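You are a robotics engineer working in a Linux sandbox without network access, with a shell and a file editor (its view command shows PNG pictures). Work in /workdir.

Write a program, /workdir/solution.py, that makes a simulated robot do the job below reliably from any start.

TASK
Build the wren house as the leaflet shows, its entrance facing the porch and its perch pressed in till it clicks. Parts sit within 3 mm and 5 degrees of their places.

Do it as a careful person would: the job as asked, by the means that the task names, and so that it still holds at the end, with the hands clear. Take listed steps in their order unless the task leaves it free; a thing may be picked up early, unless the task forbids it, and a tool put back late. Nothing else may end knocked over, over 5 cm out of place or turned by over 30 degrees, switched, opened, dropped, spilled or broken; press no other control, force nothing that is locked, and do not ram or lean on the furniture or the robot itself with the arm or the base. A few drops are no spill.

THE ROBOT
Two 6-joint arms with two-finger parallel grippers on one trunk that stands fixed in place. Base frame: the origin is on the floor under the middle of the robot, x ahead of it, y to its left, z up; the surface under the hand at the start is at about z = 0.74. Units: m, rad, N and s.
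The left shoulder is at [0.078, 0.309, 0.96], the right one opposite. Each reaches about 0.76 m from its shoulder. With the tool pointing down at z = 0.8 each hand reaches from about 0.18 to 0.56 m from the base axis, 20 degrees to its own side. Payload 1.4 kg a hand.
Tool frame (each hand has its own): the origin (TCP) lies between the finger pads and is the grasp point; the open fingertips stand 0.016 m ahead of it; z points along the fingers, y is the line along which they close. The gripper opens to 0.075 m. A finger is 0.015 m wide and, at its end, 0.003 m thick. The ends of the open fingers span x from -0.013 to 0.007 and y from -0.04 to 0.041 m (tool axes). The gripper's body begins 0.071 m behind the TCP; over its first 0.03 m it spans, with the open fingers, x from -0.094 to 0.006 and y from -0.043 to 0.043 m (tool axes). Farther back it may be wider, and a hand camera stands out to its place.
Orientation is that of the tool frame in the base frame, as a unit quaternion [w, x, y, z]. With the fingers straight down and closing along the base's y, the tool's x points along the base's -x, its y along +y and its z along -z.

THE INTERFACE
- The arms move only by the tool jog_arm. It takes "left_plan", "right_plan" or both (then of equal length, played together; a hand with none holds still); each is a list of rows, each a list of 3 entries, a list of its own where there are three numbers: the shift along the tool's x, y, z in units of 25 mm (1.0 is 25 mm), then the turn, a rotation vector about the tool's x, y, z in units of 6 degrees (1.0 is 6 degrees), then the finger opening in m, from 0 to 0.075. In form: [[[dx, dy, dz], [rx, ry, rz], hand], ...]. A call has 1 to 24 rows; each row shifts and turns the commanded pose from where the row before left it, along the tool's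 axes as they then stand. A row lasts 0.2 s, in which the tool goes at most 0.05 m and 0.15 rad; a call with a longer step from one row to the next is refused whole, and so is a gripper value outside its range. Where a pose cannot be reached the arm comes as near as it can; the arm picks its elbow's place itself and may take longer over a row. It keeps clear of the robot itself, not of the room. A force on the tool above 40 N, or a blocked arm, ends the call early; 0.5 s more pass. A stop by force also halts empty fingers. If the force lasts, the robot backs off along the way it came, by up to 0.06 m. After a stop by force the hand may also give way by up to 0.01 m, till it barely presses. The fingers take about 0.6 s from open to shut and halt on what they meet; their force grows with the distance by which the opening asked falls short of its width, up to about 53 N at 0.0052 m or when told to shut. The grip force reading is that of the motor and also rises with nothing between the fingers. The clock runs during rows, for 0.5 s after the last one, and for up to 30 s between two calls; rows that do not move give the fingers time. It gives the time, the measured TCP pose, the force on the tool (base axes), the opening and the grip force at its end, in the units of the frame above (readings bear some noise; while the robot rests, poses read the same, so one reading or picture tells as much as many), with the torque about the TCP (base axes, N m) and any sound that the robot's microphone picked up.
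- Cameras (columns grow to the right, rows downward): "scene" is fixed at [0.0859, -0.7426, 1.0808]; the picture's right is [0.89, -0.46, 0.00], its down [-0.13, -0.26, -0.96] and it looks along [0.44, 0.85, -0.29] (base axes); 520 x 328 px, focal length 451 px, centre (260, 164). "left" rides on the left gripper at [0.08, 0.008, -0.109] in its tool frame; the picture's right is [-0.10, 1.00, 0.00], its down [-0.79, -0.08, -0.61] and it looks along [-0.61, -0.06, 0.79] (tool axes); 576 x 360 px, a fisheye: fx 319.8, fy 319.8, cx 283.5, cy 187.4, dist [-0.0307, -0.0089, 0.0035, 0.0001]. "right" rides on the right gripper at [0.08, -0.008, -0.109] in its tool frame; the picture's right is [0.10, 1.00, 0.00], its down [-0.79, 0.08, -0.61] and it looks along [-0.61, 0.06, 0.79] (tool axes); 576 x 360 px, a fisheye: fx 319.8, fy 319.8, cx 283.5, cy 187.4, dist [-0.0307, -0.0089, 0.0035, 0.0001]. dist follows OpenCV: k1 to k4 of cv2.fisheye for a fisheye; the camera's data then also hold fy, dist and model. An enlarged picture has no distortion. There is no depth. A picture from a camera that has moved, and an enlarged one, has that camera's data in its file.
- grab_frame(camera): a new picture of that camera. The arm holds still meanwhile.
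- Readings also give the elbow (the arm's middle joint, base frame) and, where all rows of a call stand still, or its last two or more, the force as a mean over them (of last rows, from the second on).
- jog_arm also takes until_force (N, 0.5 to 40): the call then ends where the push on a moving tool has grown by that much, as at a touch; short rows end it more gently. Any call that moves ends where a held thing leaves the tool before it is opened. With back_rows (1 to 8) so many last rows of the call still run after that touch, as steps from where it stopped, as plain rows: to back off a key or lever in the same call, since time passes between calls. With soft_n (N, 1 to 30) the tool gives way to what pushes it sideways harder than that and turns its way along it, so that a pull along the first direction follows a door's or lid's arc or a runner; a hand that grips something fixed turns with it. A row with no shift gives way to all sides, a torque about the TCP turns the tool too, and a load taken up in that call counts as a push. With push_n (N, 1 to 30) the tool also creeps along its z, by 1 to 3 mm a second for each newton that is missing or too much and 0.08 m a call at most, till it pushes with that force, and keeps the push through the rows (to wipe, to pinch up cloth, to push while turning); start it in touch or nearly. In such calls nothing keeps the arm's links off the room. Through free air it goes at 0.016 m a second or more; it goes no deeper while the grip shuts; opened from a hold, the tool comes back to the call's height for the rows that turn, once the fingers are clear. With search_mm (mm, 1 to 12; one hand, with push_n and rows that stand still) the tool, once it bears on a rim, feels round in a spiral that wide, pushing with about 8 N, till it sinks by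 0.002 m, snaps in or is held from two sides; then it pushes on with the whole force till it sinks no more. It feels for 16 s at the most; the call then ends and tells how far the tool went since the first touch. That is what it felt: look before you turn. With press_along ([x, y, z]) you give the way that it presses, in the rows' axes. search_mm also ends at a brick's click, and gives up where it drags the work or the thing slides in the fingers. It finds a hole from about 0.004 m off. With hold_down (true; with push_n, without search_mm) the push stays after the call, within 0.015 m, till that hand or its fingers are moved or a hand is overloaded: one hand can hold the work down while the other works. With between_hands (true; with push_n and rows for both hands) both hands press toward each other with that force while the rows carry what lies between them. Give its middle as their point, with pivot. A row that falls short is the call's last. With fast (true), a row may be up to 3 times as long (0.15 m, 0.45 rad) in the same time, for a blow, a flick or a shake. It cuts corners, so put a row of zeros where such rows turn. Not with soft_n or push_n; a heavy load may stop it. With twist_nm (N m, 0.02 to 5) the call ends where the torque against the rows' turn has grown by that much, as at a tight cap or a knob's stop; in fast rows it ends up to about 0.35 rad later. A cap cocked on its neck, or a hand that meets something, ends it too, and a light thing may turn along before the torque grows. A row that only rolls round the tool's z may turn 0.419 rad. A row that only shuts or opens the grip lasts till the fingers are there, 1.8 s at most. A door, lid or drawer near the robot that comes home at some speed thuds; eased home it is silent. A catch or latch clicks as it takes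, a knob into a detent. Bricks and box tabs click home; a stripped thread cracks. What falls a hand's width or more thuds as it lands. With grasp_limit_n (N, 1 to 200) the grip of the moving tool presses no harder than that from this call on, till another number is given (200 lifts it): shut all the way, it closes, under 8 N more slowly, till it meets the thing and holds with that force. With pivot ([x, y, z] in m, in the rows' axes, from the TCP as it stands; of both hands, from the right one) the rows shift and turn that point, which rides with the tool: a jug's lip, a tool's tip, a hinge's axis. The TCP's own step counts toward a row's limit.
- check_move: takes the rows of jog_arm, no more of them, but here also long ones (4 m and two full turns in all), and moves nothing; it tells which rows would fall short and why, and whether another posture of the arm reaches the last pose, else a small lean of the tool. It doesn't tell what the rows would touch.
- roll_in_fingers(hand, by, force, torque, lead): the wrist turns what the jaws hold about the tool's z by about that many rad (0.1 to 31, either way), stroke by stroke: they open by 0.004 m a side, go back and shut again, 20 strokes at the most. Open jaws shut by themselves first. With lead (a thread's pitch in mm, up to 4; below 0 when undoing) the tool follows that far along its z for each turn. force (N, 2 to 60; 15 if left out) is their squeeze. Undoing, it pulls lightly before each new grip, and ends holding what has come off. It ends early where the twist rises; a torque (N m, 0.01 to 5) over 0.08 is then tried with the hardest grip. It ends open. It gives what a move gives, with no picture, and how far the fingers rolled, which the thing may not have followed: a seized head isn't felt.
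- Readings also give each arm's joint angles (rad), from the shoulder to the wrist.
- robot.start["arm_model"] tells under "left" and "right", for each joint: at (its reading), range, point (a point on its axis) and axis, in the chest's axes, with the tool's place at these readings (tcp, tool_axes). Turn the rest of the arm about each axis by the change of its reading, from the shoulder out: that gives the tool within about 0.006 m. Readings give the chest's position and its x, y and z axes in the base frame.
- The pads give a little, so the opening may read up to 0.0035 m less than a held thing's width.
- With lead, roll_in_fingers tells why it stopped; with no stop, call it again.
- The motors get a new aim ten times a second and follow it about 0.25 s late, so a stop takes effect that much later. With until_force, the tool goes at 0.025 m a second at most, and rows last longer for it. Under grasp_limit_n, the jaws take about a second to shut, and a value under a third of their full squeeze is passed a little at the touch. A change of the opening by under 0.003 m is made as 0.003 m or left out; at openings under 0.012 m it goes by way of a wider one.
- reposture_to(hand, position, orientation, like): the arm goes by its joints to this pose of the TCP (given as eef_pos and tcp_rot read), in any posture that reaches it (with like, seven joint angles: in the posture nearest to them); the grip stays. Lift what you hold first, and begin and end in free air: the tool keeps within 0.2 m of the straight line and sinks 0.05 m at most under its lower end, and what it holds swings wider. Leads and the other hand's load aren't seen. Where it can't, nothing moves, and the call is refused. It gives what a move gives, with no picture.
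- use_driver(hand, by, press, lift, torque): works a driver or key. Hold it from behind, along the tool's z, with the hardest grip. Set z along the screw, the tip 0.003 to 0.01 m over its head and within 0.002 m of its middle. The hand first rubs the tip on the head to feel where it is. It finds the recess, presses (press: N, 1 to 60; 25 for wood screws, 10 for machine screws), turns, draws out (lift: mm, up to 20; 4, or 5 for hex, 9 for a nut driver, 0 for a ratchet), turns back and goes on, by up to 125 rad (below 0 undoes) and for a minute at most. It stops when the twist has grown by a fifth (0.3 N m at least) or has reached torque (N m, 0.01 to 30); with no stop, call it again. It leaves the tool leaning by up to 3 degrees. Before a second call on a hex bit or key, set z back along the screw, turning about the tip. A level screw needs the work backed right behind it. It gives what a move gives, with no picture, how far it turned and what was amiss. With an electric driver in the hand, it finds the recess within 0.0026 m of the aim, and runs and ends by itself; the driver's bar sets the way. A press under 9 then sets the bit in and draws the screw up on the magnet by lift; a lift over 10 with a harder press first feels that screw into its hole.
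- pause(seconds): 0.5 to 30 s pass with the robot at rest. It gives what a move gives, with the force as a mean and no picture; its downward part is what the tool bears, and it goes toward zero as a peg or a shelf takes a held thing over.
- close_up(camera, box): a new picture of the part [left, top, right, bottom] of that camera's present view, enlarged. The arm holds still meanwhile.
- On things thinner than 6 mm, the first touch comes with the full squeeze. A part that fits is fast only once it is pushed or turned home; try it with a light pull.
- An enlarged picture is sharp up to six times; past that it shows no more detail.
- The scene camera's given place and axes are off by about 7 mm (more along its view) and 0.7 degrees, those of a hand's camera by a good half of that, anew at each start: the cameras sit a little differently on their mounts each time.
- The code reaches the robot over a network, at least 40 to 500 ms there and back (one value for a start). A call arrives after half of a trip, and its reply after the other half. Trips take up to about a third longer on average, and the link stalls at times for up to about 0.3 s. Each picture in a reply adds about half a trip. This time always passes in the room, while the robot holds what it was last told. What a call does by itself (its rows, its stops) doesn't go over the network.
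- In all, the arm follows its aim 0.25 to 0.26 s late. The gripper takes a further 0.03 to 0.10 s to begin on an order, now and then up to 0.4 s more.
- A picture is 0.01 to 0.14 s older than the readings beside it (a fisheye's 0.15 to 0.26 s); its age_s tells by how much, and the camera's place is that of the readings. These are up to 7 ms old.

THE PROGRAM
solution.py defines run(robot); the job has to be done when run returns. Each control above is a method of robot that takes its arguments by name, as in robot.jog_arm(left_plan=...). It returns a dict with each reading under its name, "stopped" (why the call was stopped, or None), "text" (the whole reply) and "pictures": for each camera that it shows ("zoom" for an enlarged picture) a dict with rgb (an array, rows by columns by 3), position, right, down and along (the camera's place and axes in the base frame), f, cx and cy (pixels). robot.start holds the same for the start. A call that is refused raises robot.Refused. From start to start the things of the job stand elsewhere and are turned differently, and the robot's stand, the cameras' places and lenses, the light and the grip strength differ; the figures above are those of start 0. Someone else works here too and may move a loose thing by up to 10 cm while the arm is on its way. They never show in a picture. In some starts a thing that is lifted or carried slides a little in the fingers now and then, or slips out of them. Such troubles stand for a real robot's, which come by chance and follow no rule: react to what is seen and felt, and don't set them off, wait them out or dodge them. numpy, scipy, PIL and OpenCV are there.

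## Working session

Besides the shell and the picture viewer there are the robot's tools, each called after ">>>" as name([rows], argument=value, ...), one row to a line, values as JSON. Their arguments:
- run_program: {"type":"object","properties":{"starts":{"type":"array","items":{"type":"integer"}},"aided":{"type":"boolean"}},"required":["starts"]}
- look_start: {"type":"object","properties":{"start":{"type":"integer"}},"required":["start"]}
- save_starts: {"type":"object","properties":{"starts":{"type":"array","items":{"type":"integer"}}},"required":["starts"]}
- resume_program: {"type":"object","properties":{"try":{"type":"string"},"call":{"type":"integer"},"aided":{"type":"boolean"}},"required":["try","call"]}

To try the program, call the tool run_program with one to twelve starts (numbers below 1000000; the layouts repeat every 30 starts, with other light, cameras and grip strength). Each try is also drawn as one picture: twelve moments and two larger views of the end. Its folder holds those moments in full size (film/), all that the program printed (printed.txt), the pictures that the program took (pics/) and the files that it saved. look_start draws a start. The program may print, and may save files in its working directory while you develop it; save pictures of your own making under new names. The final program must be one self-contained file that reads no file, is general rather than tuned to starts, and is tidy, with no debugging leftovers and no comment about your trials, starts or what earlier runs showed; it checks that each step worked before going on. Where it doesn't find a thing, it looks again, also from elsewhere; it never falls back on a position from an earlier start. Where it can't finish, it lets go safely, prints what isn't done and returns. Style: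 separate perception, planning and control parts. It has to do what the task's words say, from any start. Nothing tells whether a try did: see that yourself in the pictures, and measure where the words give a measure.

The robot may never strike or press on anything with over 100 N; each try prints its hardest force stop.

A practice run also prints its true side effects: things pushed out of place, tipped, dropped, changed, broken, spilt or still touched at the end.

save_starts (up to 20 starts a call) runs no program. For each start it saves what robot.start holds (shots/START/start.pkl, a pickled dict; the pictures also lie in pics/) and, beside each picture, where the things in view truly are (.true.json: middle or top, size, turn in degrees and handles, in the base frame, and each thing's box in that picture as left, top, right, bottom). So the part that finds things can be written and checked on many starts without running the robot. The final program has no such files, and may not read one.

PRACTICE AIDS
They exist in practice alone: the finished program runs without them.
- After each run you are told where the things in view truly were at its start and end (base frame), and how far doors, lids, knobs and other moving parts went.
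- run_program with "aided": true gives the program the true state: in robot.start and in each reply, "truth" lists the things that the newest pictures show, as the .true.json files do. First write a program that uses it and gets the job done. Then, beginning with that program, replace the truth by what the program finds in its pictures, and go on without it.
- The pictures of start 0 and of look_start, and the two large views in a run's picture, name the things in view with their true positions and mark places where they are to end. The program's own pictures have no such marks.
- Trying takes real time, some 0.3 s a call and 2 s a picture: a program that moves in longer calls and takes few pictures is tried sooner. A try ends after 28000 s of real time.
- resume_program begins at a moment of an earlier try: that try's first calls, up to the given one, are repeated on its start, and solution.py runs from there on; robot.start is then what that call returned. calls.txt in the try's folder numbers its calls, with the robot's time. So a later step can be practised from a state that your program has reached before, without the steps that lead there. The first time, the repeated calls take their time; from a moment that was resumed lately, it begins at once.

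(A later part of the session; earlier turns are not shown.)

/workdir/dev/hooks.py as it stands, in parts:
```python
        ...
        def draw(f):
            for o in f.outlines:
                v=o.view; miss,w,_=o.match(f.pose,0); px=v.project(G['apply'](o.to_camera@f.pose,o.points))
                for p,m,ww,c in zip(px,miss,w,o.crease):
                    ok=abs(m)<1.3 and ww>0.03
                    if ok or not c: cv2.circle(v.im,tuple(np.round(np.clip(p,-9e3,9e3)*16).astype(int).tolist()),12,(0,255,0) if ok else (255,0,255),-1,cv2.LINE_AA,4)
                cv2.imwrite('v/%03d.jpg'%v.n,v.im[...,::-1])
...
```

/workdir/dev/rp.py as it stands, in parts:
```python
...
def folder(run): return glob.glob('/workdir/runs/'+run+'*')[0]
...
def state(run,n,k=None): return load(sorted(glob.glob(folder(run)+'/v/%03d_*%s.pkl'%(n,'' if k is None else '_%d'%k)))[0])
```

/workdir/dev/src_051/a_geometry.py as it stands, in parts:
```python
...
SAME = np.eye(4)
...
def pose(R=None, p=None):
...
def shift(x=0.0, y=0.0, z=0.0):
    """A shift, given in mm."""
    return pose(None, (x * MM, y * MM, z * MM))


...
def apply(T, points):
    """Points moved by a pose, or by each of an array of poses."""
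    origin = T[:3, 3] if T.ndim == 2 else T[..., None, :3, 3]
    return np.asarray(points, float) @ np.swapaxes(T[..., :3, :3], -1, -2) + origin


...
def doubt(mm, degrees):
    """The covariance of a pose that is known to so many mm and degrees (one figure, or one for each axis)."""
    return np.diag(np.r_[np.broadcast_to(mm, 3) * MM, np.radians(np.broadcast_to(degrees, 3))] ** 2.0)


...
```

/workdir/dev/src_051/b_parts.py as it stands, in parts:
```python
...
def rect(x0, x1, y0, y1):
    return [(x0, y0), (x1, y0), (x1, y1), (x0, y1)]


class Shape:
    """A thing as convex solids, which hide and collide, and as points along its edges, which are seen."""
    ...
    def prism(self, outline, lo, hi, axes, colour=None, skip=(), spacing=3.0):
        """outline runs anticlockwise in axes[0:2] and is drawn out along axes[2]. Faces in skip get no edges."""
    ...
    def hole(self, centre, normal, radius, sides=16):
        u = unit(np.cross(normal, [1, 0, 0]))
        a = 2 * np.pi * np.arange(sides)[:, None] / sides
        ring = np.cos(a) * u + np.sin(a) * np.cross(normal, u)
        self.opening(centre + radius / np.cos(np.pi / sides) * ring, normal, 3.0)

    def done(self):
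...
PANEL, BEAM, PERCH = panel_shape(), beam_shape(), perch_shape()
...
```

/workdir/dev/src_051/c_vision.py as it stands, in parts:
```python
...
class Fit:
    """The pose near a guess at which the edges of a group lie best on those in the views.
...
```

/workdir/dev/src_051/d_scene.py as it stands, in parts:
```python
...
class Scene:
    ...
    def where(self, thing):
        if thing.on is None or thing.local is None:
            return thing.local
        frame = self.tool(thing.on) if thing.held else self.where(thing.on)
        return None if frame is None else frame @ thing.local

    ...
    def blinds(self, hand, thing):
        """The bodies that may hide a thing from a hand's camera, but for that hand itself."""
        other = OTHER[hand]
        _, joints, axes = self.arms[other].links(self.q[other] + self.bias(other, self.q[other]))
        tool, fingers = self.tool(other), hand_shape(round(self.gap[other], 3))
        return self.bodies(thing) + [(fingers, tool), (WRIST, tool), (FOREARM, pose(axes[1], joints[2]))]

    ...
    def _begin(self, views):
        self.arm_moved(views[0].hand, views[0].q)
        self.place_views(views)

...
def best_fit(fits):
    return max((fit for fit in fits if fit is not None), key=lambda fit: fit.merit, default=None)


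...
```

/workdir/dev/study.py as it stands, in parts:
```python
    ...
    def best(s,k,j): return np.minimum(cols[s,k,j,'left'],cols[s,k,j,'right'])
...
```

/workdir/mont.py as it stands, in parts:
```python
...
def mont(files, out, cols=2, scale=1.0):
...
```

```bash
cd /workdir; f=runs/052_start409/log.txt; grep -A16 "696.0 #478 TAKE" $f | cut -c1-150; grep -A17 "777.2 #517 TAKE" $f | cut -c1-150;  sed -n 95,261p src/e_reach.py
```

```text
 696.0 #478 TAKE ridge beam grip[ -0.  45.  -8.  -0.   0. -90.]
       l p[ 245.3  410.6 1006.1] lag[-0.2  0.3 -1.  -0.5  0.1 -0.1] F[1.2 1.2 0.5] gap 74.9   
       r p[ 243.5 -409.8 1005.2] lag[ 0.3 -0.3  0.1  0.  -0.1  0.1] F[0.2 0.2 0.1] gap 37.0   
       r p[368.4 -70.5 797.4] lag[ 2.  -3.2 -2.4 -0.   0.5 -0.4] F[-0.3  0.1  0.6] gap 37.0   
         v136r sight ridge beam ok 0.65/80 [5.6 0.5 0.2 0.1 0.8 0. ] s8
       r p[386.8 -58.9 776.2] lag[ 0.1  1.1  0.5 -0.2  0.1  0.4] F[-1.8 -0.5  0.2] gap 37.0   
         v137r sight ridge beam ok 0.68/88 [ 1.1  0.3  0.6 -0.   0.5  0.1] s3
       r p[390.5 -55.7 773.2] lag[ 0.6  3.8  0.4 -0.8  0.  -0.1] F[-2.5 -2.8  6.9] gap 37.0   
       r p[389.4 -57.  772.5] lag[ 0.2  2.2 -0.  -0.5 -0.   0.1] F[0.5 1.1 0.5] gap 37.0   
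       r p[388.7 -58.5 771.4] lag[-0.6  0.4 -0.1  0.   0.1  0.1] F[-1.  -1.4  0.8] gap 37.0   
       r p[391.1 -57.3 773. ] lag[-0.4  3.   0.4 -0.9 -0.1 -0.1] F[-1.2 -0.2  3.4] gap 21.1   
       r p[388.4 -59.3 770.4] lag[-0.1 -4.3 -0.1  1.2 -0.1 -0.1] F[-0.8 -0.3  1.7] gap 37.0   
       r p[370.5 -69.5 794.6] lag[ 1.5 -3.4  1.2  0.8  0.   0.1] F[ 0.9  1.1 -0.8] gap 37.0   
!! the fingers missed the ridge beam
 719.0 #490 WITHDRAW left
 719.0 #490 WITHDRAW right
 719.0 #490 FIND ridge beam
 777.2 #517 TAKE ridge beam grip[ 0.  47.3 -8.9  9.4 -9.4 89.6]
       l p[ 265.8  402.1 1008.7] lag[-20.7  -8.2  -3.   -1.9  -0.9   3.2] F[ 2.  -0.1  1.2] gap 64.0   
       l p[ 241.1  409.1 1007.7] lag[ 4.  -1.4 -2.1  0.4 -0.4 -0.2] F[2.2 0.9 1. ] gap 64.0   
       r p[ 244.6 -409.5 1005.8] lag[ 0.5 -0.8  0.1 -0.   0.  -0.1] F[-0.   0.  -0.1] gap 37.0   
       r p[369.3 -70.8 801.1] lag[-0.6  2.3 -2.1 -0.2 -0.6  0.1] F[-0.8  0.6  0.1] gap 37.0   
         v152r sight ridge beam ok 0.84/157 [ 1.   0.2 -1.5  1.   1.   0.7] s9
       r p[382.3 -58.6 776.2] lag[-1.7  1.2  2.3 -0.4  0.   0. ] F[-0.1 -1.6  0.9] gap 37.0   
         v153r sight ridge beam ok 0.83/142 [ 0.8 -0.7 -1.1  0.7  0.3  0.2] s15
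       r p[384.7 -57.1 774.8] lag[-1.6 -0.3  0.5  0.2  0.2 -0.1] F[-1.2  0.1  3.1] gap 37.0   
       r p[386.3 -57.9 774.9] lag[ 0.  -1.   0.4  0.1 -0.4  0.2] F[-0.9  0.  -0.3] gap 37.0   
       r p[387.4 -57.5 775.8] lag[ 0.4 -1.5 -0.1  0.3  0.  -0.3] F[-0.4  0.  -0.3] gap 21.1   
       r p[388.4 -57.2 776.6] lag[ 0.3 -1.2 -0.1  0.   0.1 -0.1] F[-0.2  0.3 -0. ] gap 37.0   
       r p[370.3 -72.1 798.3] lag[ 0.9  3.2  0.5 -0.6  0.3 -0.1] F[ 1.1  0.2 -0.6] gap 37.0   
!! the fingers missed the ridge beam
 803.1 #529 WITHDRAW left
 803.1 #529 WITHDRAW right
 803.1 #529 FIND ridge beam
         v154r sight floor ok 0.97/397 [-0.1  1.4 -0.3  0.1  0.1  0.1] s10


def hand_spheres():
    """Spheres round the hand: centres with the fingers shut, radii with room to spare, and their finger's side."""
    rows = []
    for side in (-1, 1):
        for z in (16, 12, 6, -2, -12, -24, -36, -48, -61):
            back, thick = (np.interp(-z, -FINGER[:, 0], FINGER[:, k]) for k in (1, 2))
            spare = np.interp(-z, (-6, 60), (1.2, 4))
            for x in np.linspace(back, 6, 2 + int((6 - back) / (10 + 3 * spare))):
                rows += [(x, side * (spare - 1.2), z, spare, side), (x, side * thick, z, spare, side)]
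    rows += [(x, y, -83, 17, 0) for x in (-86, -58, -30, -2) for y in (-38, 0, 38)]
    rows += [(-44, 0, -125, 38, 0)] + [(x, 0, -112, r, 0) for x, r in ((0, 12), (25, 12), (50, 13), (82, 25))]
    rows = np.array(rows, float)
    return rows[:, :3] * MM, rows[:, 3] * MM, rows[:, 4]


HAND_CENTRES, HAND_RADII, HAND_SIDES = hand_spheres()


def hand_centres(tools, gaps):
    opened = np.multiply.outer(np.broadcast_to(gaps, len(tools)) / 2, np.outer(HAND_SIDES, (0, 1, 0)))
    return apply(tools, HAND_CENTRES + opened)


def clearance(centres, radii, bodies, cap=0.02):
    """For each row of spheres, its least distance to the bodies, a list of (shape, pose), up to cap."""
    radii = np.broadcast_to(radii, centres.shape[1])
    least = np.full(len(centres), cap)
    lo, hi = (centres - radii[:, None]).min(1) - cap, (centres + radii[:, None]).max(1) + cap
    for shape, T in bodies:
        corners = apply(T, shape.vertices)
        near = np.flatnonzero(((lo < corners.max(0)) & (hi > corners.min(0))).all(1))
        local = apply(inv(T), centres[near])
        outside = np.linalg.norm(local - np.clip(local, shape.lo, shape.hi), axis=2)
        row, column = np.nonzero(outside < radii + cap)
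        if len(row):
            inside = np.min([(local[row, column] @ p[:, :3].T + p[:, 3]).max(1) for p in shape.solids], axis=0)
            distance = np.where(outside[row, column] > 0, np.maximum(inside, outside[row, column]), inside)
            np.minimum.at(least, near[row], distance - radii[column])
    return least


class Grips:
    """The ways to take a part: in its frame, the tool's poses when it holds it and when the open fingers enter; the
    widths held, the openings before, and costs. Those that cost RESCUE or more are meant for a part that has fallen."""

    RESCUE = 6.0

    def __init__(self, shape, rows):
        tools, entries, widths, openings, costs = (np.array(column) for column in zip(*rows))
        keep = (clearance(hand_centres(tools, (widths + 3) * MM), HAND_RADII, [(shape, SAME)]) > 0) | (shape is FLOOR)
        self.tools, self.entries, self.costs = tools[keep], entries[keep], costs[keep]
        self.widths, self.openings = widths[keep] * MM, openings[keep] * MM


# Headings with the fingers closing along a part's y, and along its x; the tilts that are tried
ALONG, ACROSS, TILTS = (0, 180), (90, -90), (-45, -35, -25, -12, 0, 12, 24, 34)


def pinches(x, y, tip, headings, tilts, width, opening, cost=0.0, rest=SAME, best=0):
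    """Rows for Grips with the tool from above a thing that lies as rest does, its pads at x, y and its lowest point
    at the height tip. A tilt raises the camera's side, and costs the more the farther it is from the best one."""
    rows = []
    for heading, tilt in product(headings, tilts):
        T = turn("z", heading) @ DOWN @ turn("y", tilt)
        ends = apply(T, np.array([(6, 0, 16), (-5, 0, 16), (-8.5, 0, 12)]) * MM)
        T[:3, 3] = np.array([x, y, tip]) * MM - np.r_[apply(T, (0, 0, 0.011))[:2], ends[:, 2].min()]
        rows.append((inv(rest) @ T, inv(rest) @ T, width, opening, cost + 0.3 * ((tilt - best) / 40) ** 2))
    return rows


def rim_pinches(shape, upright, angles, headings, width):
    """Rows for Grips on the faces of a flat part, from these sides of it; upright puts its faces toward +y and -y."""
    rows = []
    for angle, x in product(angles, (-25, 0, 25)):
        rest = turn("y", angle) @ upright
        top = apply(rest, shape.vertices)[:, 2].max() / MM
        rows += pinches(x, 0, top - 20, headings, (-45, -15, 20), width, 30, Grips.RESCUE + abs(x) / 60, rest)
    return rows


def panel_scoops():
    """Rows for Grips on a panel that lies on its cleat, too wide for the fingers: one of them slides under its rim at a
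    slant, and the panel tips up to that slant as they shut."""
    rows, opening = [], 44
    spots = [*product((0, 180), (-56, -28, 0, 28, 56)), *product((90, 270), (-22, 0, 22))]
    ways = [*product((24, 33, 42, 50), [0]), *product((24, 36), (-28, 28))]
    for (heading, y), (slant, yaw), roll in product(spots, ways, (0, 180)):
        rest = turn("z", heading) @ RESTS[PANEL][1]
        rim = inv(rest) @ shift(apply(rest, PANEL.corners[0])[:, 0].min() / MM, y, 12) @ turn("z", yaw)
        level = turn("z", 90) @ turn("x", 90) @ turn("z", roll)
        under = (10.5 - 4.7 * np.cos(np.radians(slant))) / np.sin(np.radians(slant))
        entry = turn("y", slant) @ shift(under - 16, 0, opening / 2 - 2.2) @ level
        tool = shift(-inv(entry)[2, 3] / MM, 0, 4) @ level
        cost = Grips.RESCUE + (slant + abs(yaw) / 2 + abs(y) / 6) / 15 + heading % 180 / 90
        rows.append((rim @ tool, rim @ entry, 8, opening, cost))
    return rows


def board_grips(shape):
    """By the faces; a gable also by its top peg; when lying flat, by that peg or by the ends of the tab."""
    sides = (0, 180) if shape is ENTRANCE else (0,)
    spots = [(0, 66), (-24, 66), (24, 66)] if shape is WALL else [(0, 99), (-24, 93), (24, 93), (-42, 72), (42, 72)]
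    rows = [row for x, tip in spots for row in pinches(x, 0, tip, sides, range(-60, 46, 15), 10, 34, abs(x) / 60)]
    rows += rim_pinches(shape, shift(z=-45), (90, 180, 270), sides, 10)
    tab = 40 if shape is WALL else 56
    ends = [(-8.5, tab, 0.0), (-11.5, tab, 0.5)]
    if shape is not WALL:
        rows += pinches(0, 0, RIDGE + 1.6, np.add(sides, 90), (-35, -25, -15), 6, 26, 1.2)
        ends += [(RIDGE + 8.5, 6, 0.5)]
    for side, (z, width, cost) in product(sides, ends):
        for tip, more in ((1.6, 0), (4, 1.5)):
            rows += pinches(0, -z, tip, ACROSS, range(-45, 46, 15), width, min(width + 16, 75),
                            Grips.RESCUE + cost + more, RESTS[shape][0] @ turn("z", side))
    return rows


def panel_grips():
    """By the sides or the ends of the cleat; when it has fallen, by the rim."""
    rows = [row for x in (-22, -4, 8) for row in pinches(x, 0, 10.3, ALONG, TILTS, 14, 34, abs(x) / 80)]
    rows += pinches(-9, 0, 10.3, ACROSS, TILTS[:-1], 60, 75, 0.5)
    return rows + rim_pinches(PANEL, turn("x", 90) @ shift(z=-4), (0, 90, 180, 270), ALONG, 8) + panel_scoops()


def beam_grips():
    """By the long edges; when it lies upside down, also by the keel."""
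    rows = [row for y in (-25, 0, 25) for row in pinches(0, y, 9, [90], TILTS, 46, 64, abs(y) / 80)]
    for y, (tip, width) in product((-45, 45), ((1.6, 46), (10, 19))):
        rows += pinches(0, y, tip, [90], TILTS, width, width + 18, Grips.RESCUE, RESTS[BEAM][1])
    return rows


def perch_grips():
    """By the thick part, best from behind; or by the two ends."""
    rows = pinches(-17, 0, -4.4, [180], (26, 32, 37, 45, 52), 12, 26, best=35)
    for x, opening, cost in ((-17, 26, 0.3), (-7, 20, 0.8), (-29, 20, 0.8)):
        rows += pinches(x, 0, -4.4, ALONG, (-40, -20, 0), 12, opening, cost)
    return rows + pinches(-13.5, 0, -4.4, ACROSS, (-35, -20, 0), 45, 56, 1)


def floor_grips():
    """With one finger in a slot and the other at the edge next to it."""
    webs = ((-65.25, 0, ACROSS, 19.5), (65.25, 0, ACROSS, 19.5), (0, 62.75, ALONG, 14.5), (0, -77.75, ALONG, 44.5))
    return [row for x, y, headings, width in webs
            for row in pinches(x, y, -12, headings, (-35, -20, 0), width, width + 7.5, width / 300, best=35)]


def finished_house(*but):
    """(shape, pose) of the floor and of all that goes on it but for these shapes, in the floor's frame."""
    return [(FLOOR, SAME)] + [(shape, place) for shape in PLACES if shape not in but for place in PLACES[shape]]


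def backing_poses():
    """Tool poses, in the floor's frame, with the shut fingers just behind the plain gable, opposite the perch."""
    turns = [turn("z", swing) @ turn("x", 90 + slant) @ turn("z", roll)
             for swing in (-50, -25, 0, 25, 50) for slant in (20, 32, 44, 56) for roll in range(0, 360, 30)]
    tools = shift(0, 57, PERCH_HEIGHT) @ np.array(turns) @ shift(z=-16)
    back = shift(y=5) @ tools
    ground = [(WORKTOP, shift(-500, 0, -BENCH - 18))]
    return tools[clearance(hand_centres(back, 0.0), HAND_RADII, finished_house() + ground) > 0]


GRIPS = {shape: Grips(shape, rows) for shape, rows in [
    (PANEL, panel_grips()), (BEAM, beam_grips()), (PERCH, perch_grips()), (FLOOR, floor_grips()),
    *((board, board_grips(board)) for board in BOARDS)]}
BACKINGS = backing_poses()
```

```bash
cd /workdir; grep -n "def beam_shape" -A14 src/b_parts.py; grep -n "def panel_shape" -A14 src/b_parts.py; grep -n "def perch_shape" -A16 src/b_parts.py; sed -n 1,110p src/b_parts.py | grep -n "def \|class " ; grep -h "gap" runs/04[0-9]_*/log.txt runs/05[12]_*/log.txt | grep -o "gap [0-9.]*" | awk '{printf "%.0f\n",$2}' | sort -n | uniq -c | awk '{printf "%s:%s ",$2,$1}'; echo; grep -B4 "fingers missed" runs/0[345]*/log.txt | grep -B3 "!!" | grep -v "^--" | awk 'NR%4==1||NR%4==0' | sed 's/.*gap/gap/' | paste - - | cut -c1-120
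```

```text
165:def beam_shape():
166-    shape = Shape("ridge beam", "orange").prism(rect(-23, 23, -80, 80), 10, 18, "xyz")
167-    shape.prism(rect(-9.5, 9.5, -79.5, 79.5), 0, 10, "xyz", skip=("hi",))
168-    for y in (-50, 50):
169-        shape.hole(np.array([0, y, 18]), (0, 0, 1), 3.85)
170-    return shape.done()
171-
172-
173-def perch_shape():
174-    """The origin is at the shoulder; the thin tip points along +x."""
175-    shape = Shape("perch", "dowel")
176-    shape.rod((0, 0, 0), (1, 0, 0), [(-36, 4.8), (-35.5, 5.6), (-34.3, 6), (0, 6)], spacing=1.0)
177-    return shape.rod((0, 0, 0), (1, 0, 0), [(0, 3.6), (7.5, 3.6), (9, 2.4)], spacing=0.7).done()
178-
179-
155:def panel_shape():
156-    """The origin is amid the underside; +x runs up the roof."""
157-    shape = Shape("roof panel", "teal").prism(rect(-39, 39, -76, 76), 0, 8, "xyz")
158-    shape.prism(rect(-39, 21, -7, 7), 8, 20, "xyz", skip=("lo",), spacing=2)
159-    for y in (-50, 50):
160-        shape.hole(np.array([11, y, 8]), (0, 0, 1), 3.8)
161-        shape.hole(np.array([11, y, 0]), (0, 0, -1), 3.8)
162-    return shape.done()
163-
164-
165-def beam_shape():
166-    shape = Shape("ridge beam", "orange").prism(rect(-23, 23, -80, 80), 10, 18, "xyz")
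167-    shape.prism(rect(-9.5, 9.5, -79.5, 79.5), 0, 10, "xyz", skip=("hi",))
168-    for y in (-50, 50):
169-        shape.hole(np.array([0, y, 18]), (0, 0, 1), 3.85)
173:def perch_shape():
174-    """The origin is at the shoulder; the thin tip points along +x."""
175-    shape = Shape("perch", "dowel")
176-    shape.rod((0, 0, 0), (1, 0, 0), [(-36, 4.8), (-35.5, 5.6), (-34.3, 6), (0, 6)], spacing=1.0)
177-    return shape.rod((0, 0, 0), (1, 0, 0), [(0, 3.6), (7.5, 3.6), (9, 2.4)], spacing=0.7).done()
178-
179-
180-def tray_shape():
181-    """The origin is on top, amid the mat, whose edges are the ones looked for."""
182-    shape = Shape("tray", "grey").box(-125, 125, -150, 150, -9, 0)
183-    corners = [(x, y, 0) for x, y in rect(-120, 120, -145, 145)]
184-    for a, b in zip(corners, corners[1:] + corners[:1]):
185-        shape.edge(a, b, (0, 0, 1), unit(np.add(a, b) - (0, 0, 9999)), spacing=6)
186-    return shape.done()
187-
188-
189-# A finger, from its tip to its root: z, the x of its back edge, and its thickness. Its front edge is at x = 6.
11:def rect(x0, x1, y0, y1):
15:class Shape:
18:    def __init__(self, name, colour):
22:    def solid(self, points):
27:    def box(self, x0, x1, y0, y1, z0, z1):
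31:    def edge(self, a, b, n1, n2, colour=None, kind=SHARP, spacing=3.0):
40:    def prism(self, outline, lo, hi, axes, colour=None, skip=(), spacing=3.0):
44:        def at(u, v, w):
61:    def rod(self, start, axis, profile, colour=None, spacing=1.5, sides=16):
67:        def radial(k):
70:        def at(i, k):
73:        def face(i, k):
87:    def opening(self, loop, normal, spacing=2.0):
94:    def hole(self, centre, normal, radius, sides=16):
100:    def done(self):
0:690 4:7 5:118 8:51 9:1913 10:319 11:567 12:1 13:638 14:30 16:4 18:14 19:81 20:25 21:71 22:215 23:674 24:98 25:245 26:349 27:424 28:6 30:49 33:11 34:1468 35:39 36:285 37:33 39:29 44:47 45:331 52:44 53:21 55:21 56:48 57:16 58:3 59:283 60:13 64:263 69:18 71:4 72:34 73:77 74:92 75:1944 
gap 0.0   	runs/034_start0/log.txt:!! the fingers missed the plain gable
gap 0.0   	runs/034_start0/log.txt:!! the fingers missed the plain gable
runs/034_start0/log.txt- 233.2 #126 WITHDRAW left	runs/034_start0/log.txt:!! Not in place: plain gable, wall, wall, entr
gap 0.0   	runs/034_start1/log.txt:!! the fingers missed the wall
gap 0.0   	runs/034_start1/log.txt:!! the fingers missed the wall
gap 0.0   	runs/034_start1/log.txt:!! the fingers missed the wall
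gap 0.0   	runs/034_start1/log.txt:!! the fingers missed the wall
gap 0.0   	runs/034_start1/log.txt:!! the fingers missed the wall
gap 0.0   	runs/034_start1/log.txt:!! the fingers missed the wall
gap 0.0   	runs/034_start1/log.txt:!! the fingers missed the wall
gap 0.0   	runs/034_start1/log.txt:!! the fingers missed the wall
gap 0.0   	runs/034_start1/log.txt:!! the fingers missed the wall
gap 0.0   	runs/034_start1/log.txt:!! the fingers missed the wall
gap 0.0   	runs/034_start1/log.txt:!! the fingers missed the wall
runs/034_start1/log.txt- 430.3 #276 WITHDRAW left	gap 0.0   stops so far: 1, the hardest at 41 N
gap 72.3   stops so far: 1, the hardest at 41 N	gap 0.0   
gap 34.0   	gap 0.0   
gap 74.8   	gap 0.0   
gap 34.0   	gap 0.0   
gap 34.0   	gap 0.0   
gap 34.0   	runs/040_start15/log.txt-         v147l sight rack ok 0.78/56 [ 0.1 -0.6 -0.3 -0.  -0.1  0.1] s4
runs/040_start15/log.txt-         v147l search roof panel ok 0.86/108 [-131.9   11.9   -3.7   -1.1 -171.3    0.2] s-1	ga
gap 21.9   	gap 0.0   
gap 22.0   	gap 21.1   
gap 37.0   	gap 21.1   
gap 37.0   	
```

```bash
cd /workdir/dev; grep -h -A12 "TAKE ridge beam grip\[ *-\?0\. *-\?4[0-9]" ../runs/0[345]*/log.txt | grep -o "TAKE.*\|gap [0-9.]*" | tr '\n' ' ' | sed 's/TAKE/\nTAKE/g' | cut -c1-200; echo; cat > t_keel.py <<'EOF'
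from rp import *
import c_vision
np.set_printoptions(precision=2,suppress=True,linewidth=200)
def beam(w,l=79.5,h=10):
    shape = Shape("ridge beam", "orange").prism(rect(-23, 23, -80, 80), 10, 18, "xyz")
    shape.prism(rect(-w/2, w/2, -l, l), 10-h, 10, "xyz", skip=("hi",))
    for y in (-50, 50):
        shape.hole(np.array([0, y, 18]), (0, 0, 1), 3.85); shape.hole(np.array([0, y, 10-h]), (0, 0, -1), 3.85)
    return shape.done()
d=folder('052_start409'); ims=[]
for n in (126,133,135,140,142,151,153,155):
    sc,views,th,D=state('052_start409',n,10); sc._begin(views); v=views[0]
    ref=state('052_start409',135,10); T0=ref[0].where(ref[2]); out=''
    for w in (19,21,22,23,24):
        b=beam(w); best=None
        for dz in (0,-4,4):
            f=Fit(views,[(b,SAME)],shift(z=dz)@T0,doubt(5,5),sc.blinds(v.hand,th),20); f=Fit(views,[(b,SAME)],f.pose,doubt(5,5),sc.blinds(v.hand,th),8)
            if best is None or f.merit>best.merit: best=f
        out+=' | %d: %.2f/%d m%.0f'%(w,best.share,best.count,best.merit)
        if w==22: keep=best
    print(n,out,apply(keep.pose,BEAM.middle)*1e3,keep.pose[:3,2])
    ims.append(draw(v,[keep],1))
snaps.mont(ims,'/tmp/m.png',4,1)
EOF
python t_keel.py
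```

```text
TAKE ridge beam grip[ 0. 45. -8. -0. -0. 90.] gap 37.0 gap 37.0 
TAKE ridge beam grip[  -0.    -4.6   26.  -113.4  113.4   25.1] 
TAKE ridge beam grip[ -0.  -47.3  -0.3  -9.4   9.4  89.6] gap 0.0 gap 0.0 gap 63.7 gap 63.7 
TAKE ridge beam grip[ -0.  45.  -8.  -0.   0. -90.] gap 74.9 gap 37.0 gap 37.0 gap 37.0 gap 37.0 gap 37.0 gap 37.0 gap 21.1 gap 37.0 gap 37.0 
TAKE ridge beam grip[ 0.  47.3 -8.9  9.4 -9.4 89.6] gap 64.0 gap 64.0 gap 37.0 gap 37.0 gap 37.0 gap 37.0 gap 37.0 gap 21.1 gap 37.0 gap 37.0 
TAKE ridge beam grip[ -0. -45.  -8.  -0.  -0.  90.] gap 37.0 gap 37.0 gap 37.0 
TAKE ridge beam grip[ 0. 45. -8. -0. -0. 90.] gap 37.0 gap 37.0 gap 37.0 gap 37.0 gap 37.0 gap 37.0 gap 37.0 gap 37.0 gap 20.9 

126  | 19: 0.69/161 m51 | 21: 0.92/220 m193 | 22: 0.92/216 m189 | 23: 0.71/168 m68 | 24: 0.67/160 m41 [368.47 -15.   759.7 ] [ 0.41  0.32 -0.85]
133  | 19: 0.68/171 m53 | 21: 0.90/227 m191 | 22: 0.88/219 m172 | 23: 0.69/174 m59 | 24: 0.66/166 m38 [368.04 -15.16 759.54] [ 0.41  0.31 -0.85]
135  | 19: 0.68/169 m49 | 21: 0.90/225 m186 | 22: 0.88/220 m175 | 23: 0.69/174 m59 | 24: 0.66/166 m38 [367.8  -15.12 759.59] [ 0.41  0.31 -0.86]
140  | 19: 0.81/188 m123 | 21: 0.92/214 m187 | 22: 0.92/207 m180 | 23: 0.88/198 m159 | 24: 0.67/150 m41 [367.51 -16.32 758.86] [ 0.39  0.3  -0.87]
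142  | 19: 0.62/156 m15 | 21: 0.94/236 m215 | 22: 0.95/237 m218 | 23: 0.82/207 m141 | 24: 0.68/171 m51 [366.99 -15.45 758.83] [ 0.39  0.32 -0.86]
151  | 19: 0.71/116 m44 | 21: 0.98/160 m154 | 22: 0.95/156 m144 | 23: 0.73/121 m55 | 24: 0.68/111 m32 [368.77 -16.59 756.62] [ 0.39  0.28 -0.88]
153  | 19: 0.62/127 m10 | 21: 0.82/212 m142 | 22: 0.95/246 m225 | 23: 0.72/186 m75 | 24: 0.62/156 m15 [365.6  -13.48 759.86] [ 0.39  0.3  -0.87]
155  | 19: 0.51/138 m-63 | 21: 0.81/221 m143 | 22: 0.91/249 m213 | 23: 0.75/206 m105 | 24: 0.57/155 m-21 [368.08 -14.66 760.06] [ 0.43  0.35 -0.83]
```

View /tmp/m.png

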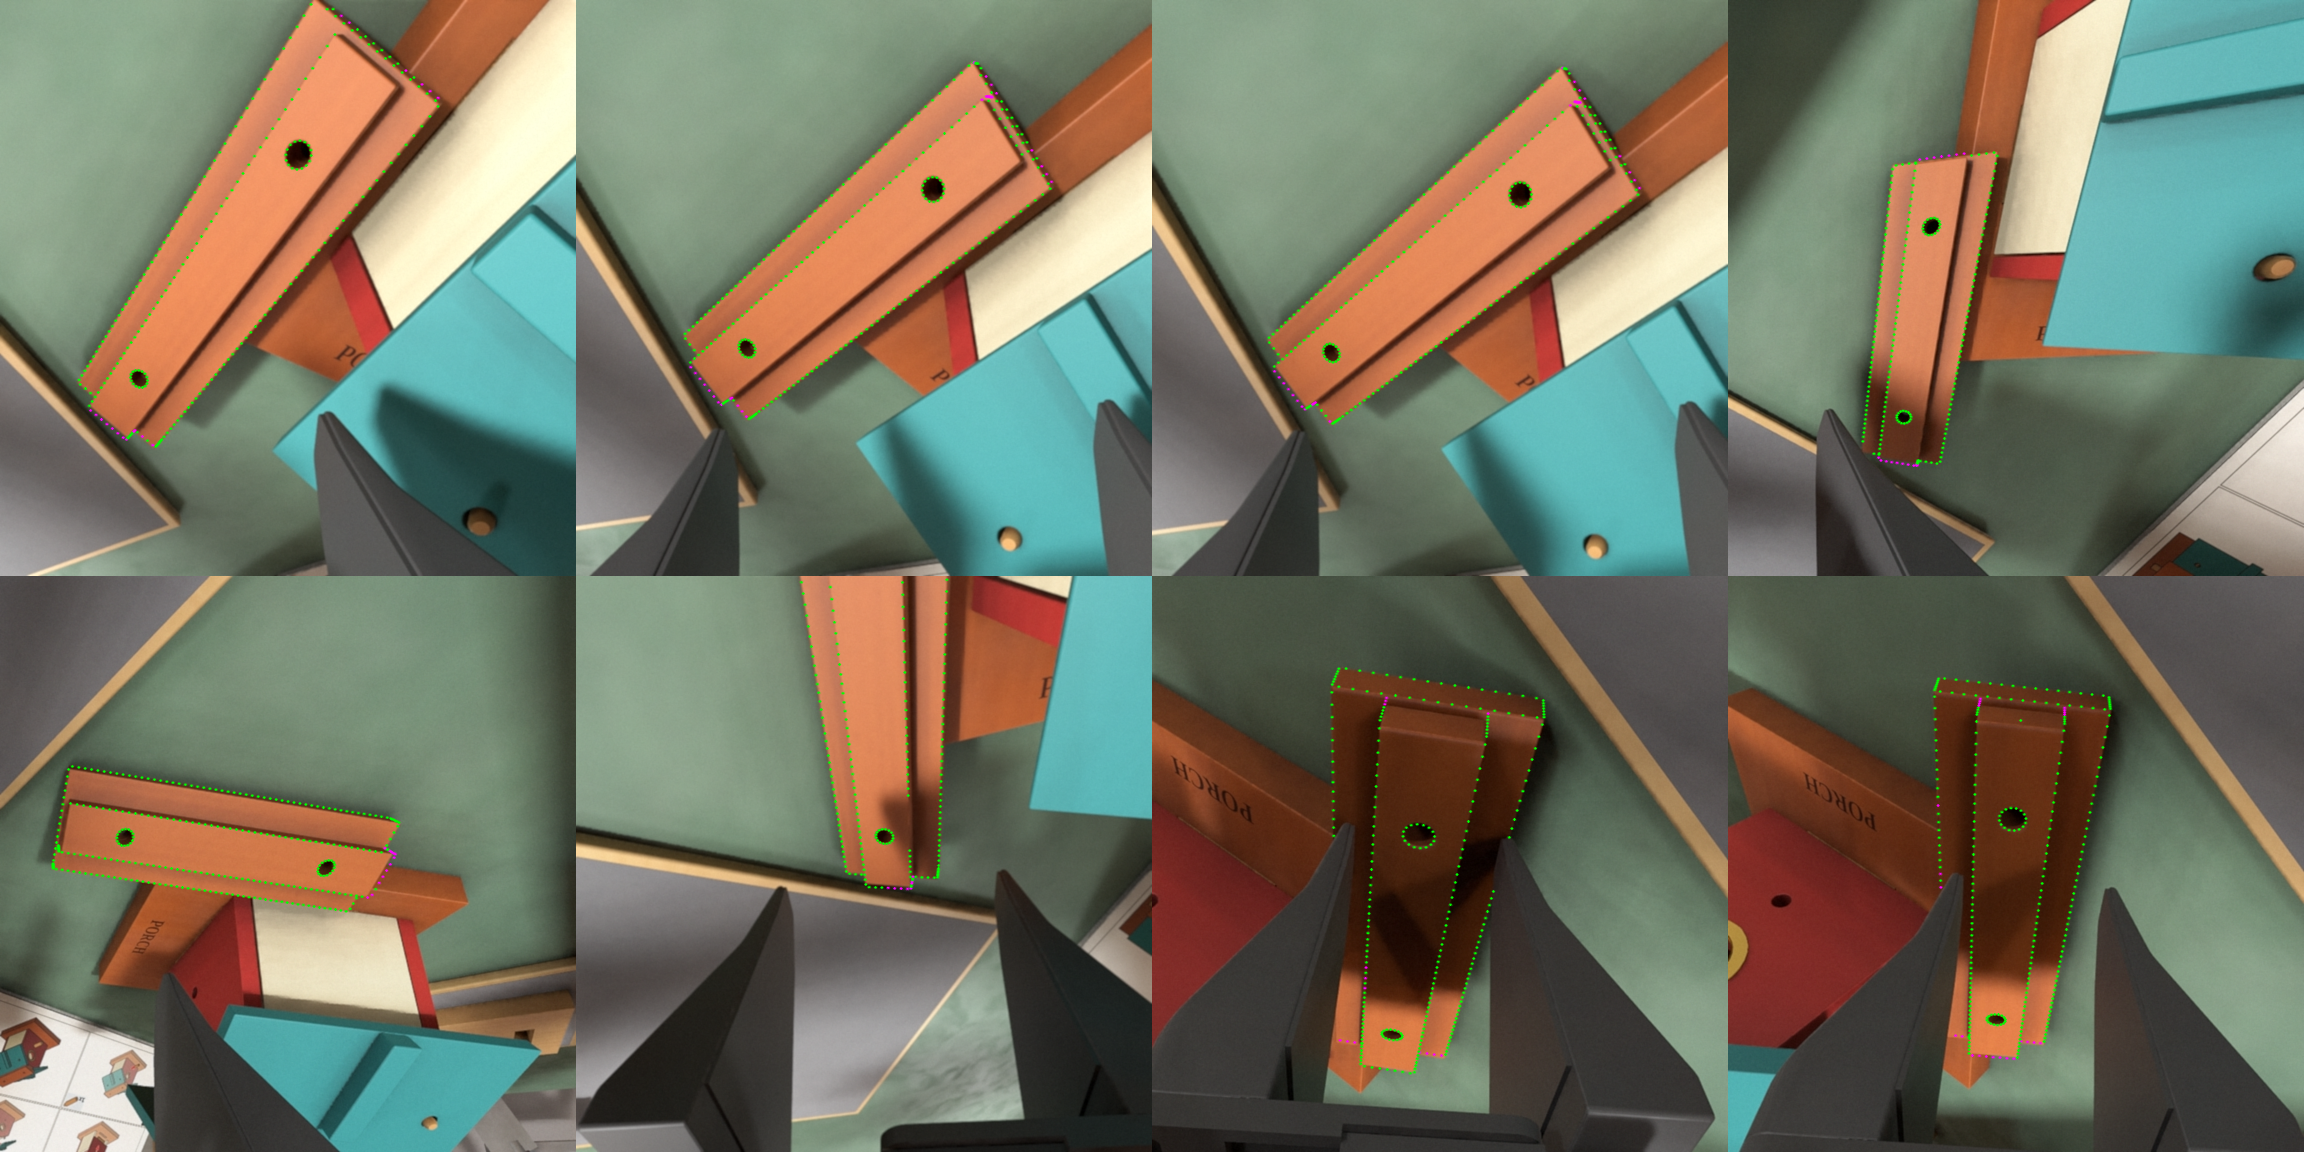

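```bash
cd /workdir/dev; cat > /tmp/t2.py <<'EOF'
exec(open('/workdir/dev/t_keel.py').read().split("d=folder")[0])
S=[]
ref=state('052_start409',135,10); T0=ref[0].where(ref[2])
for n in (126,133,140,142,151,153,155):
    sc,views,th,D=state('052_start409',n,10); sc._begin(views); bl=sc.blinds(views[0].hand,th); b=beam(22)
    f=best_fit(Fit(views,[(b,SAME)],Fit(views,[(b,SAME)],shift(z=dz)@T0,doubt(5,5),bl,20).pose,doubt(5,5),bl,8) for dz in (0,-4,4)); S.append((views,bl,f.pose))
for w,l,h in [(22,79.5,10),(22,78.5,10),(22,78,10),(22,77,10),(22,76,10),(22,75,10),(21.5,78,10),(21,78,10),(22,78,9),(22,78,11)]:
    b=beam(w,l,h); F=[Fit(v,[(b,SAME)],T,doubt(5,5),bl,8) for v,bl,T in S]
    print(w,l,h,[int(f.merit) for f in F],int(sum(f.merit for f in F)),'%.3f'%np.mean([f.share for f in F]))
EOF
PYTHONPATH=$PYTHONPATH:/workdir/dev python /tmp/t2.py; sed -n 15,152p ../src/b_parts.py
```

```text
22 79.5 10 [189, 170, 180, 217, 144, 225, 212] 1338 0.925
22 78.5 10 [202, 201, 223, 221, 149, 232, 233] 1463 0.954
22 78 10 [211, 218, 226, 246, 156, 232, 236] 1527 0.970
22 77 10 [215, 223, 211, 233, 153, 230, 256] 1523 0.970
22 76 10 [196, 195, 183, 207, 135, 215, 234] 1367 0.930
22 75 10 [190, 192, 182, 202, 133, 200, 219] 1320 0.920
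21.5 78 10 [222, 226, 233, 241, 158, 234, 236] 1551 0.974
21 78 10 [224, 227, 233, 224, 159, 159, 131] 1359 0.931
22 78 9 [218, 224, 226, 242, 155, 242, 255] 1564 0.978
22 78 11 [203, 219, 227, 235, 142, 224, 223] 1477 0.956
class Shape:
    """A thing as convex solids, which hide and collide, and as points along its edges, which are seen."""

    def __init__(self, name, colour):
        self.name, self.main_colour = name, colour
        self.solids, self.corners, self._rows = [], [], []

    def solid(self, points):
        points = np.asarray(points, float) * MM
        self.solids.append(np.unique(np.round(ConvexHull(points).equations, 6), axis=0))
        self.corners.append(points)

    def box(self, x0, x1, y0, y1, z0, z1):
        self.solid([(x, y, z) for x, y in rect(x0, x1, y0, y1) for z in (z0, z1)])
        return self

    def edge(self, a, b, n1, n2, colour=None, kind=SHARP, spacing=3.0):
        """The edge from a to b between the faces with the normals n1 and n2."""
        a, b = np.asarray(a, float), np.asarray(b, float)
        length = np.linalg.norm(b - a)
        count = max(1, round(length / spacing))
        for s in (np.arange(count) + 0.5) / count:
            self._rows.append(np.r_[(a + s * (b - a)) * MM, (b - a) / length, n1, n2, kind,
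                                    COLOURS.index(colour or self.main_colour)])

    def prism(self, outline, lo, hi, axes, colour=None, skip=(), spacing=3.0):
        """outline runs anticlockwise in axes[0:2] and is drawn out along axes[2]. Faces in skip get no edges."""
        order = ["xyz".index(c) for c in axes]

        def at(u, v, w):
            p = np.zeros(3)
            p[order] = u, v, w
            return p

        self.solid([at(u, v, w) for u, v in outline for w in (lo, hi)])
        sides = list(zip(outline, outline[1:] + outline[:1]))
        normals = [unit(at(b[1] - a[1], a[0] - b[0], 0)) for a, b in sides]
        for i, (a, b) in enumerate(sides):
            following = (i + 1) % len(sides)
            for name, w, sign in (("lo", lo, -1), ("hi", hi, 1)):
                if i not in skip and name not in skip:
                    self.edge(at(*a, w), at(*b, w), normals[i], at(0, 0, sign), colour, spacing=spacing)
            if i not in skip and following not in skip:
                self.edge(at(*b, lo), at(*b, hi), normals[i], normals[following], colour, spacing=0.4 * spacing)
        return self

    def rod(self, start, axis, profile, colour=None, spacing=1.5, sides=16):
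        """A convex body of revolution; profile lists (distance along the axis, radius)."""
        axis = unit(axis)
        u = unit(np.cross(axis, [0, 1, 0] if abs(axis[1]) < 0.7 else [1, 0, 0]))
        v = np.cross(axis, u)

        def radial(k):
            return np.cos(2 * np.pi * k / sides) * u + np.sin(2 * np.pi * k / sides) * v

        def at(i, k):
            return np.asarray(start, float) + profile[i][0] * axis + profile[i][1] * radial(k)

        def face(i, k):
            if i < 0 or i >= len(profile) - 1:
                return -axis if i < 0 else axis
            (s0, r0), (s1, r1) = profile[i], profile[i + 1]
            return unit((s1 - s0) * radial(k + 0.5) + (r0 - r1) * axis)

        self.solid([at(i, k) for i in range(len(profile)) for k in range(0, sides, 2)])
        for k in range(sides):
            for i in range(len(profile)):
                self.edge(at(i, k), at(i, k + 1), face(i - 1, k), face(i, k), colour, SMOOTH, spacing)
                if i + 1 < len(profile):
                    self.edge(at(i, k), at(i + 1, k), face(i, k - 1), face(i, k), colour, SMOOTH, spacing)
        return self

    def opening(self, loop, normal, spacing=2.0):
        """The rim of a slot in the face with this normal."""
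        loop = np.asarray(loop, float)
        for a, b in zip(loop, np.roll(loop, -1, axis=0)):
            wall = unit(np.cross(normal, b - a))
            self.edge(a, b, normal, wall * np.sign(wall @ (loop.mean(0) - a)), None, RIM, spacing)

    def hole(self, centre, normal, radius, sides=16):
        u = unit(np.cross(normal, [1, 0, 0]))
        a = 2 * np.pi * np.arange(sides)[:, None] / sides
        ring = np.cos(a) * u + np.sin(a) * np.cross(normal, u)
        self.opening(centre + radius / np.cos(np.pi / sides) * ring, normal, 3.0)

    def done(self):
        rows = np.array(self._rows).reshape(-1, 14)
        self.points, self.along, self.n1, self.n2 = (rows[:, i:i + 3] for i in (0, 3, 6, 9))
        self.kind, self.colour = rows[:, 12].astype(int), rows[:, 13].astype(int)
        self.vertices = np.vstack(self.corners)
        self.lo, self.hi = self.vertices.min(0), self.vertices.max(0)
        self.middle = (self.lo + self.hi) / 2
        self.radius = np.linalg.norm(self.vertices - self.middle, axis=1).max()
        self.skin = self.points[np.unique(np.round(self.points / (9 * MM)), axis=0, return_index=True)[1]]
        return self


SLOPE = 35.0
SLOPE_PEG = np.array([36.0, 95 + 19 * np.tan(np.radians(SLOPE))])
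RIDGE = 95 + 43 * np.tan(np.radians(SLOPE))
TAB = 14.0
PERCH_HEIGHT = 36.0
RING = np.array([0, 0, 75]) * MM


def floor_shape():
    """The origin is on top, amid the four slots; the porch lies toward -y."""
    shape = Shape("floor", "orange").prism(rect(-75, 75, -100, 70), -18, 0, "xyz")
    for side in (-50, 50):
        shape.opening([(x, side + y, 0) for x, y in rect(-28.5, 28.5, -5.5, 5.5)], (0, 0, 1))
        shape.opening([(side + x, y, 0) for x, y in rect(-5.5, 5.5, -20.5, 20.5)], (0, 0, 1))
    return shape.done()


def add_tab(shape, half):
    shape.prism([(1.5 - half, -TAB), (half - 1.5, -TAB), (half, 1.5 - TAB), (half, 0), (-half, 0), (-half, 1.5 - TAB)],
                -5, 5, "xzy", "wood", skip=(3,))


def gable_shape(entrance):
    """The origin is amid the lower edge; the entrance's ring faces -y."""
    shape = Shape("entrance gable" if entrance else "plain gable", "red")
    shape.prism([(-55, 0), (55, 0), (55, 95), (12, RIDGE), (-12, RIDGE), (-55, 95)], -5, 5, "xzy")
    add_tab(shape, 28)
    shape.rod((0, 0, RIDGE), (0, 0, 1), [(0, 3), (13, 3), (14, 2)], "wood")
    for side in (-1, 1):
        normal = (side * np.sin(np.radians(SLOPE)), 0, np.cos(np.radians(SLOPE)))
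        shape.rod((side * SLOPE_PEG[0], 0, SLOPE_PEG[1]), normal, [(0, 3), (11, 3), (12, 2)], "wood")
    if entrance:
        shape.hole(np.array([0, -5, PERCH_HEIGHT]), (0, -1, 0), 3.7)
        shape.solid([(21 * np.cos(a), y, 75 + 21 * np.sin(a)) for a in np.arange(8) * np.pi / 4 for y in (-7, -5)])
    return shape.done()


def wall_shape():
    shape = Shape("wall", "cream").prism(rect(-44, 44, 0, 91), -5, 5, "xzy")
    add_tab(shape, 20)
    return shape.done()
```

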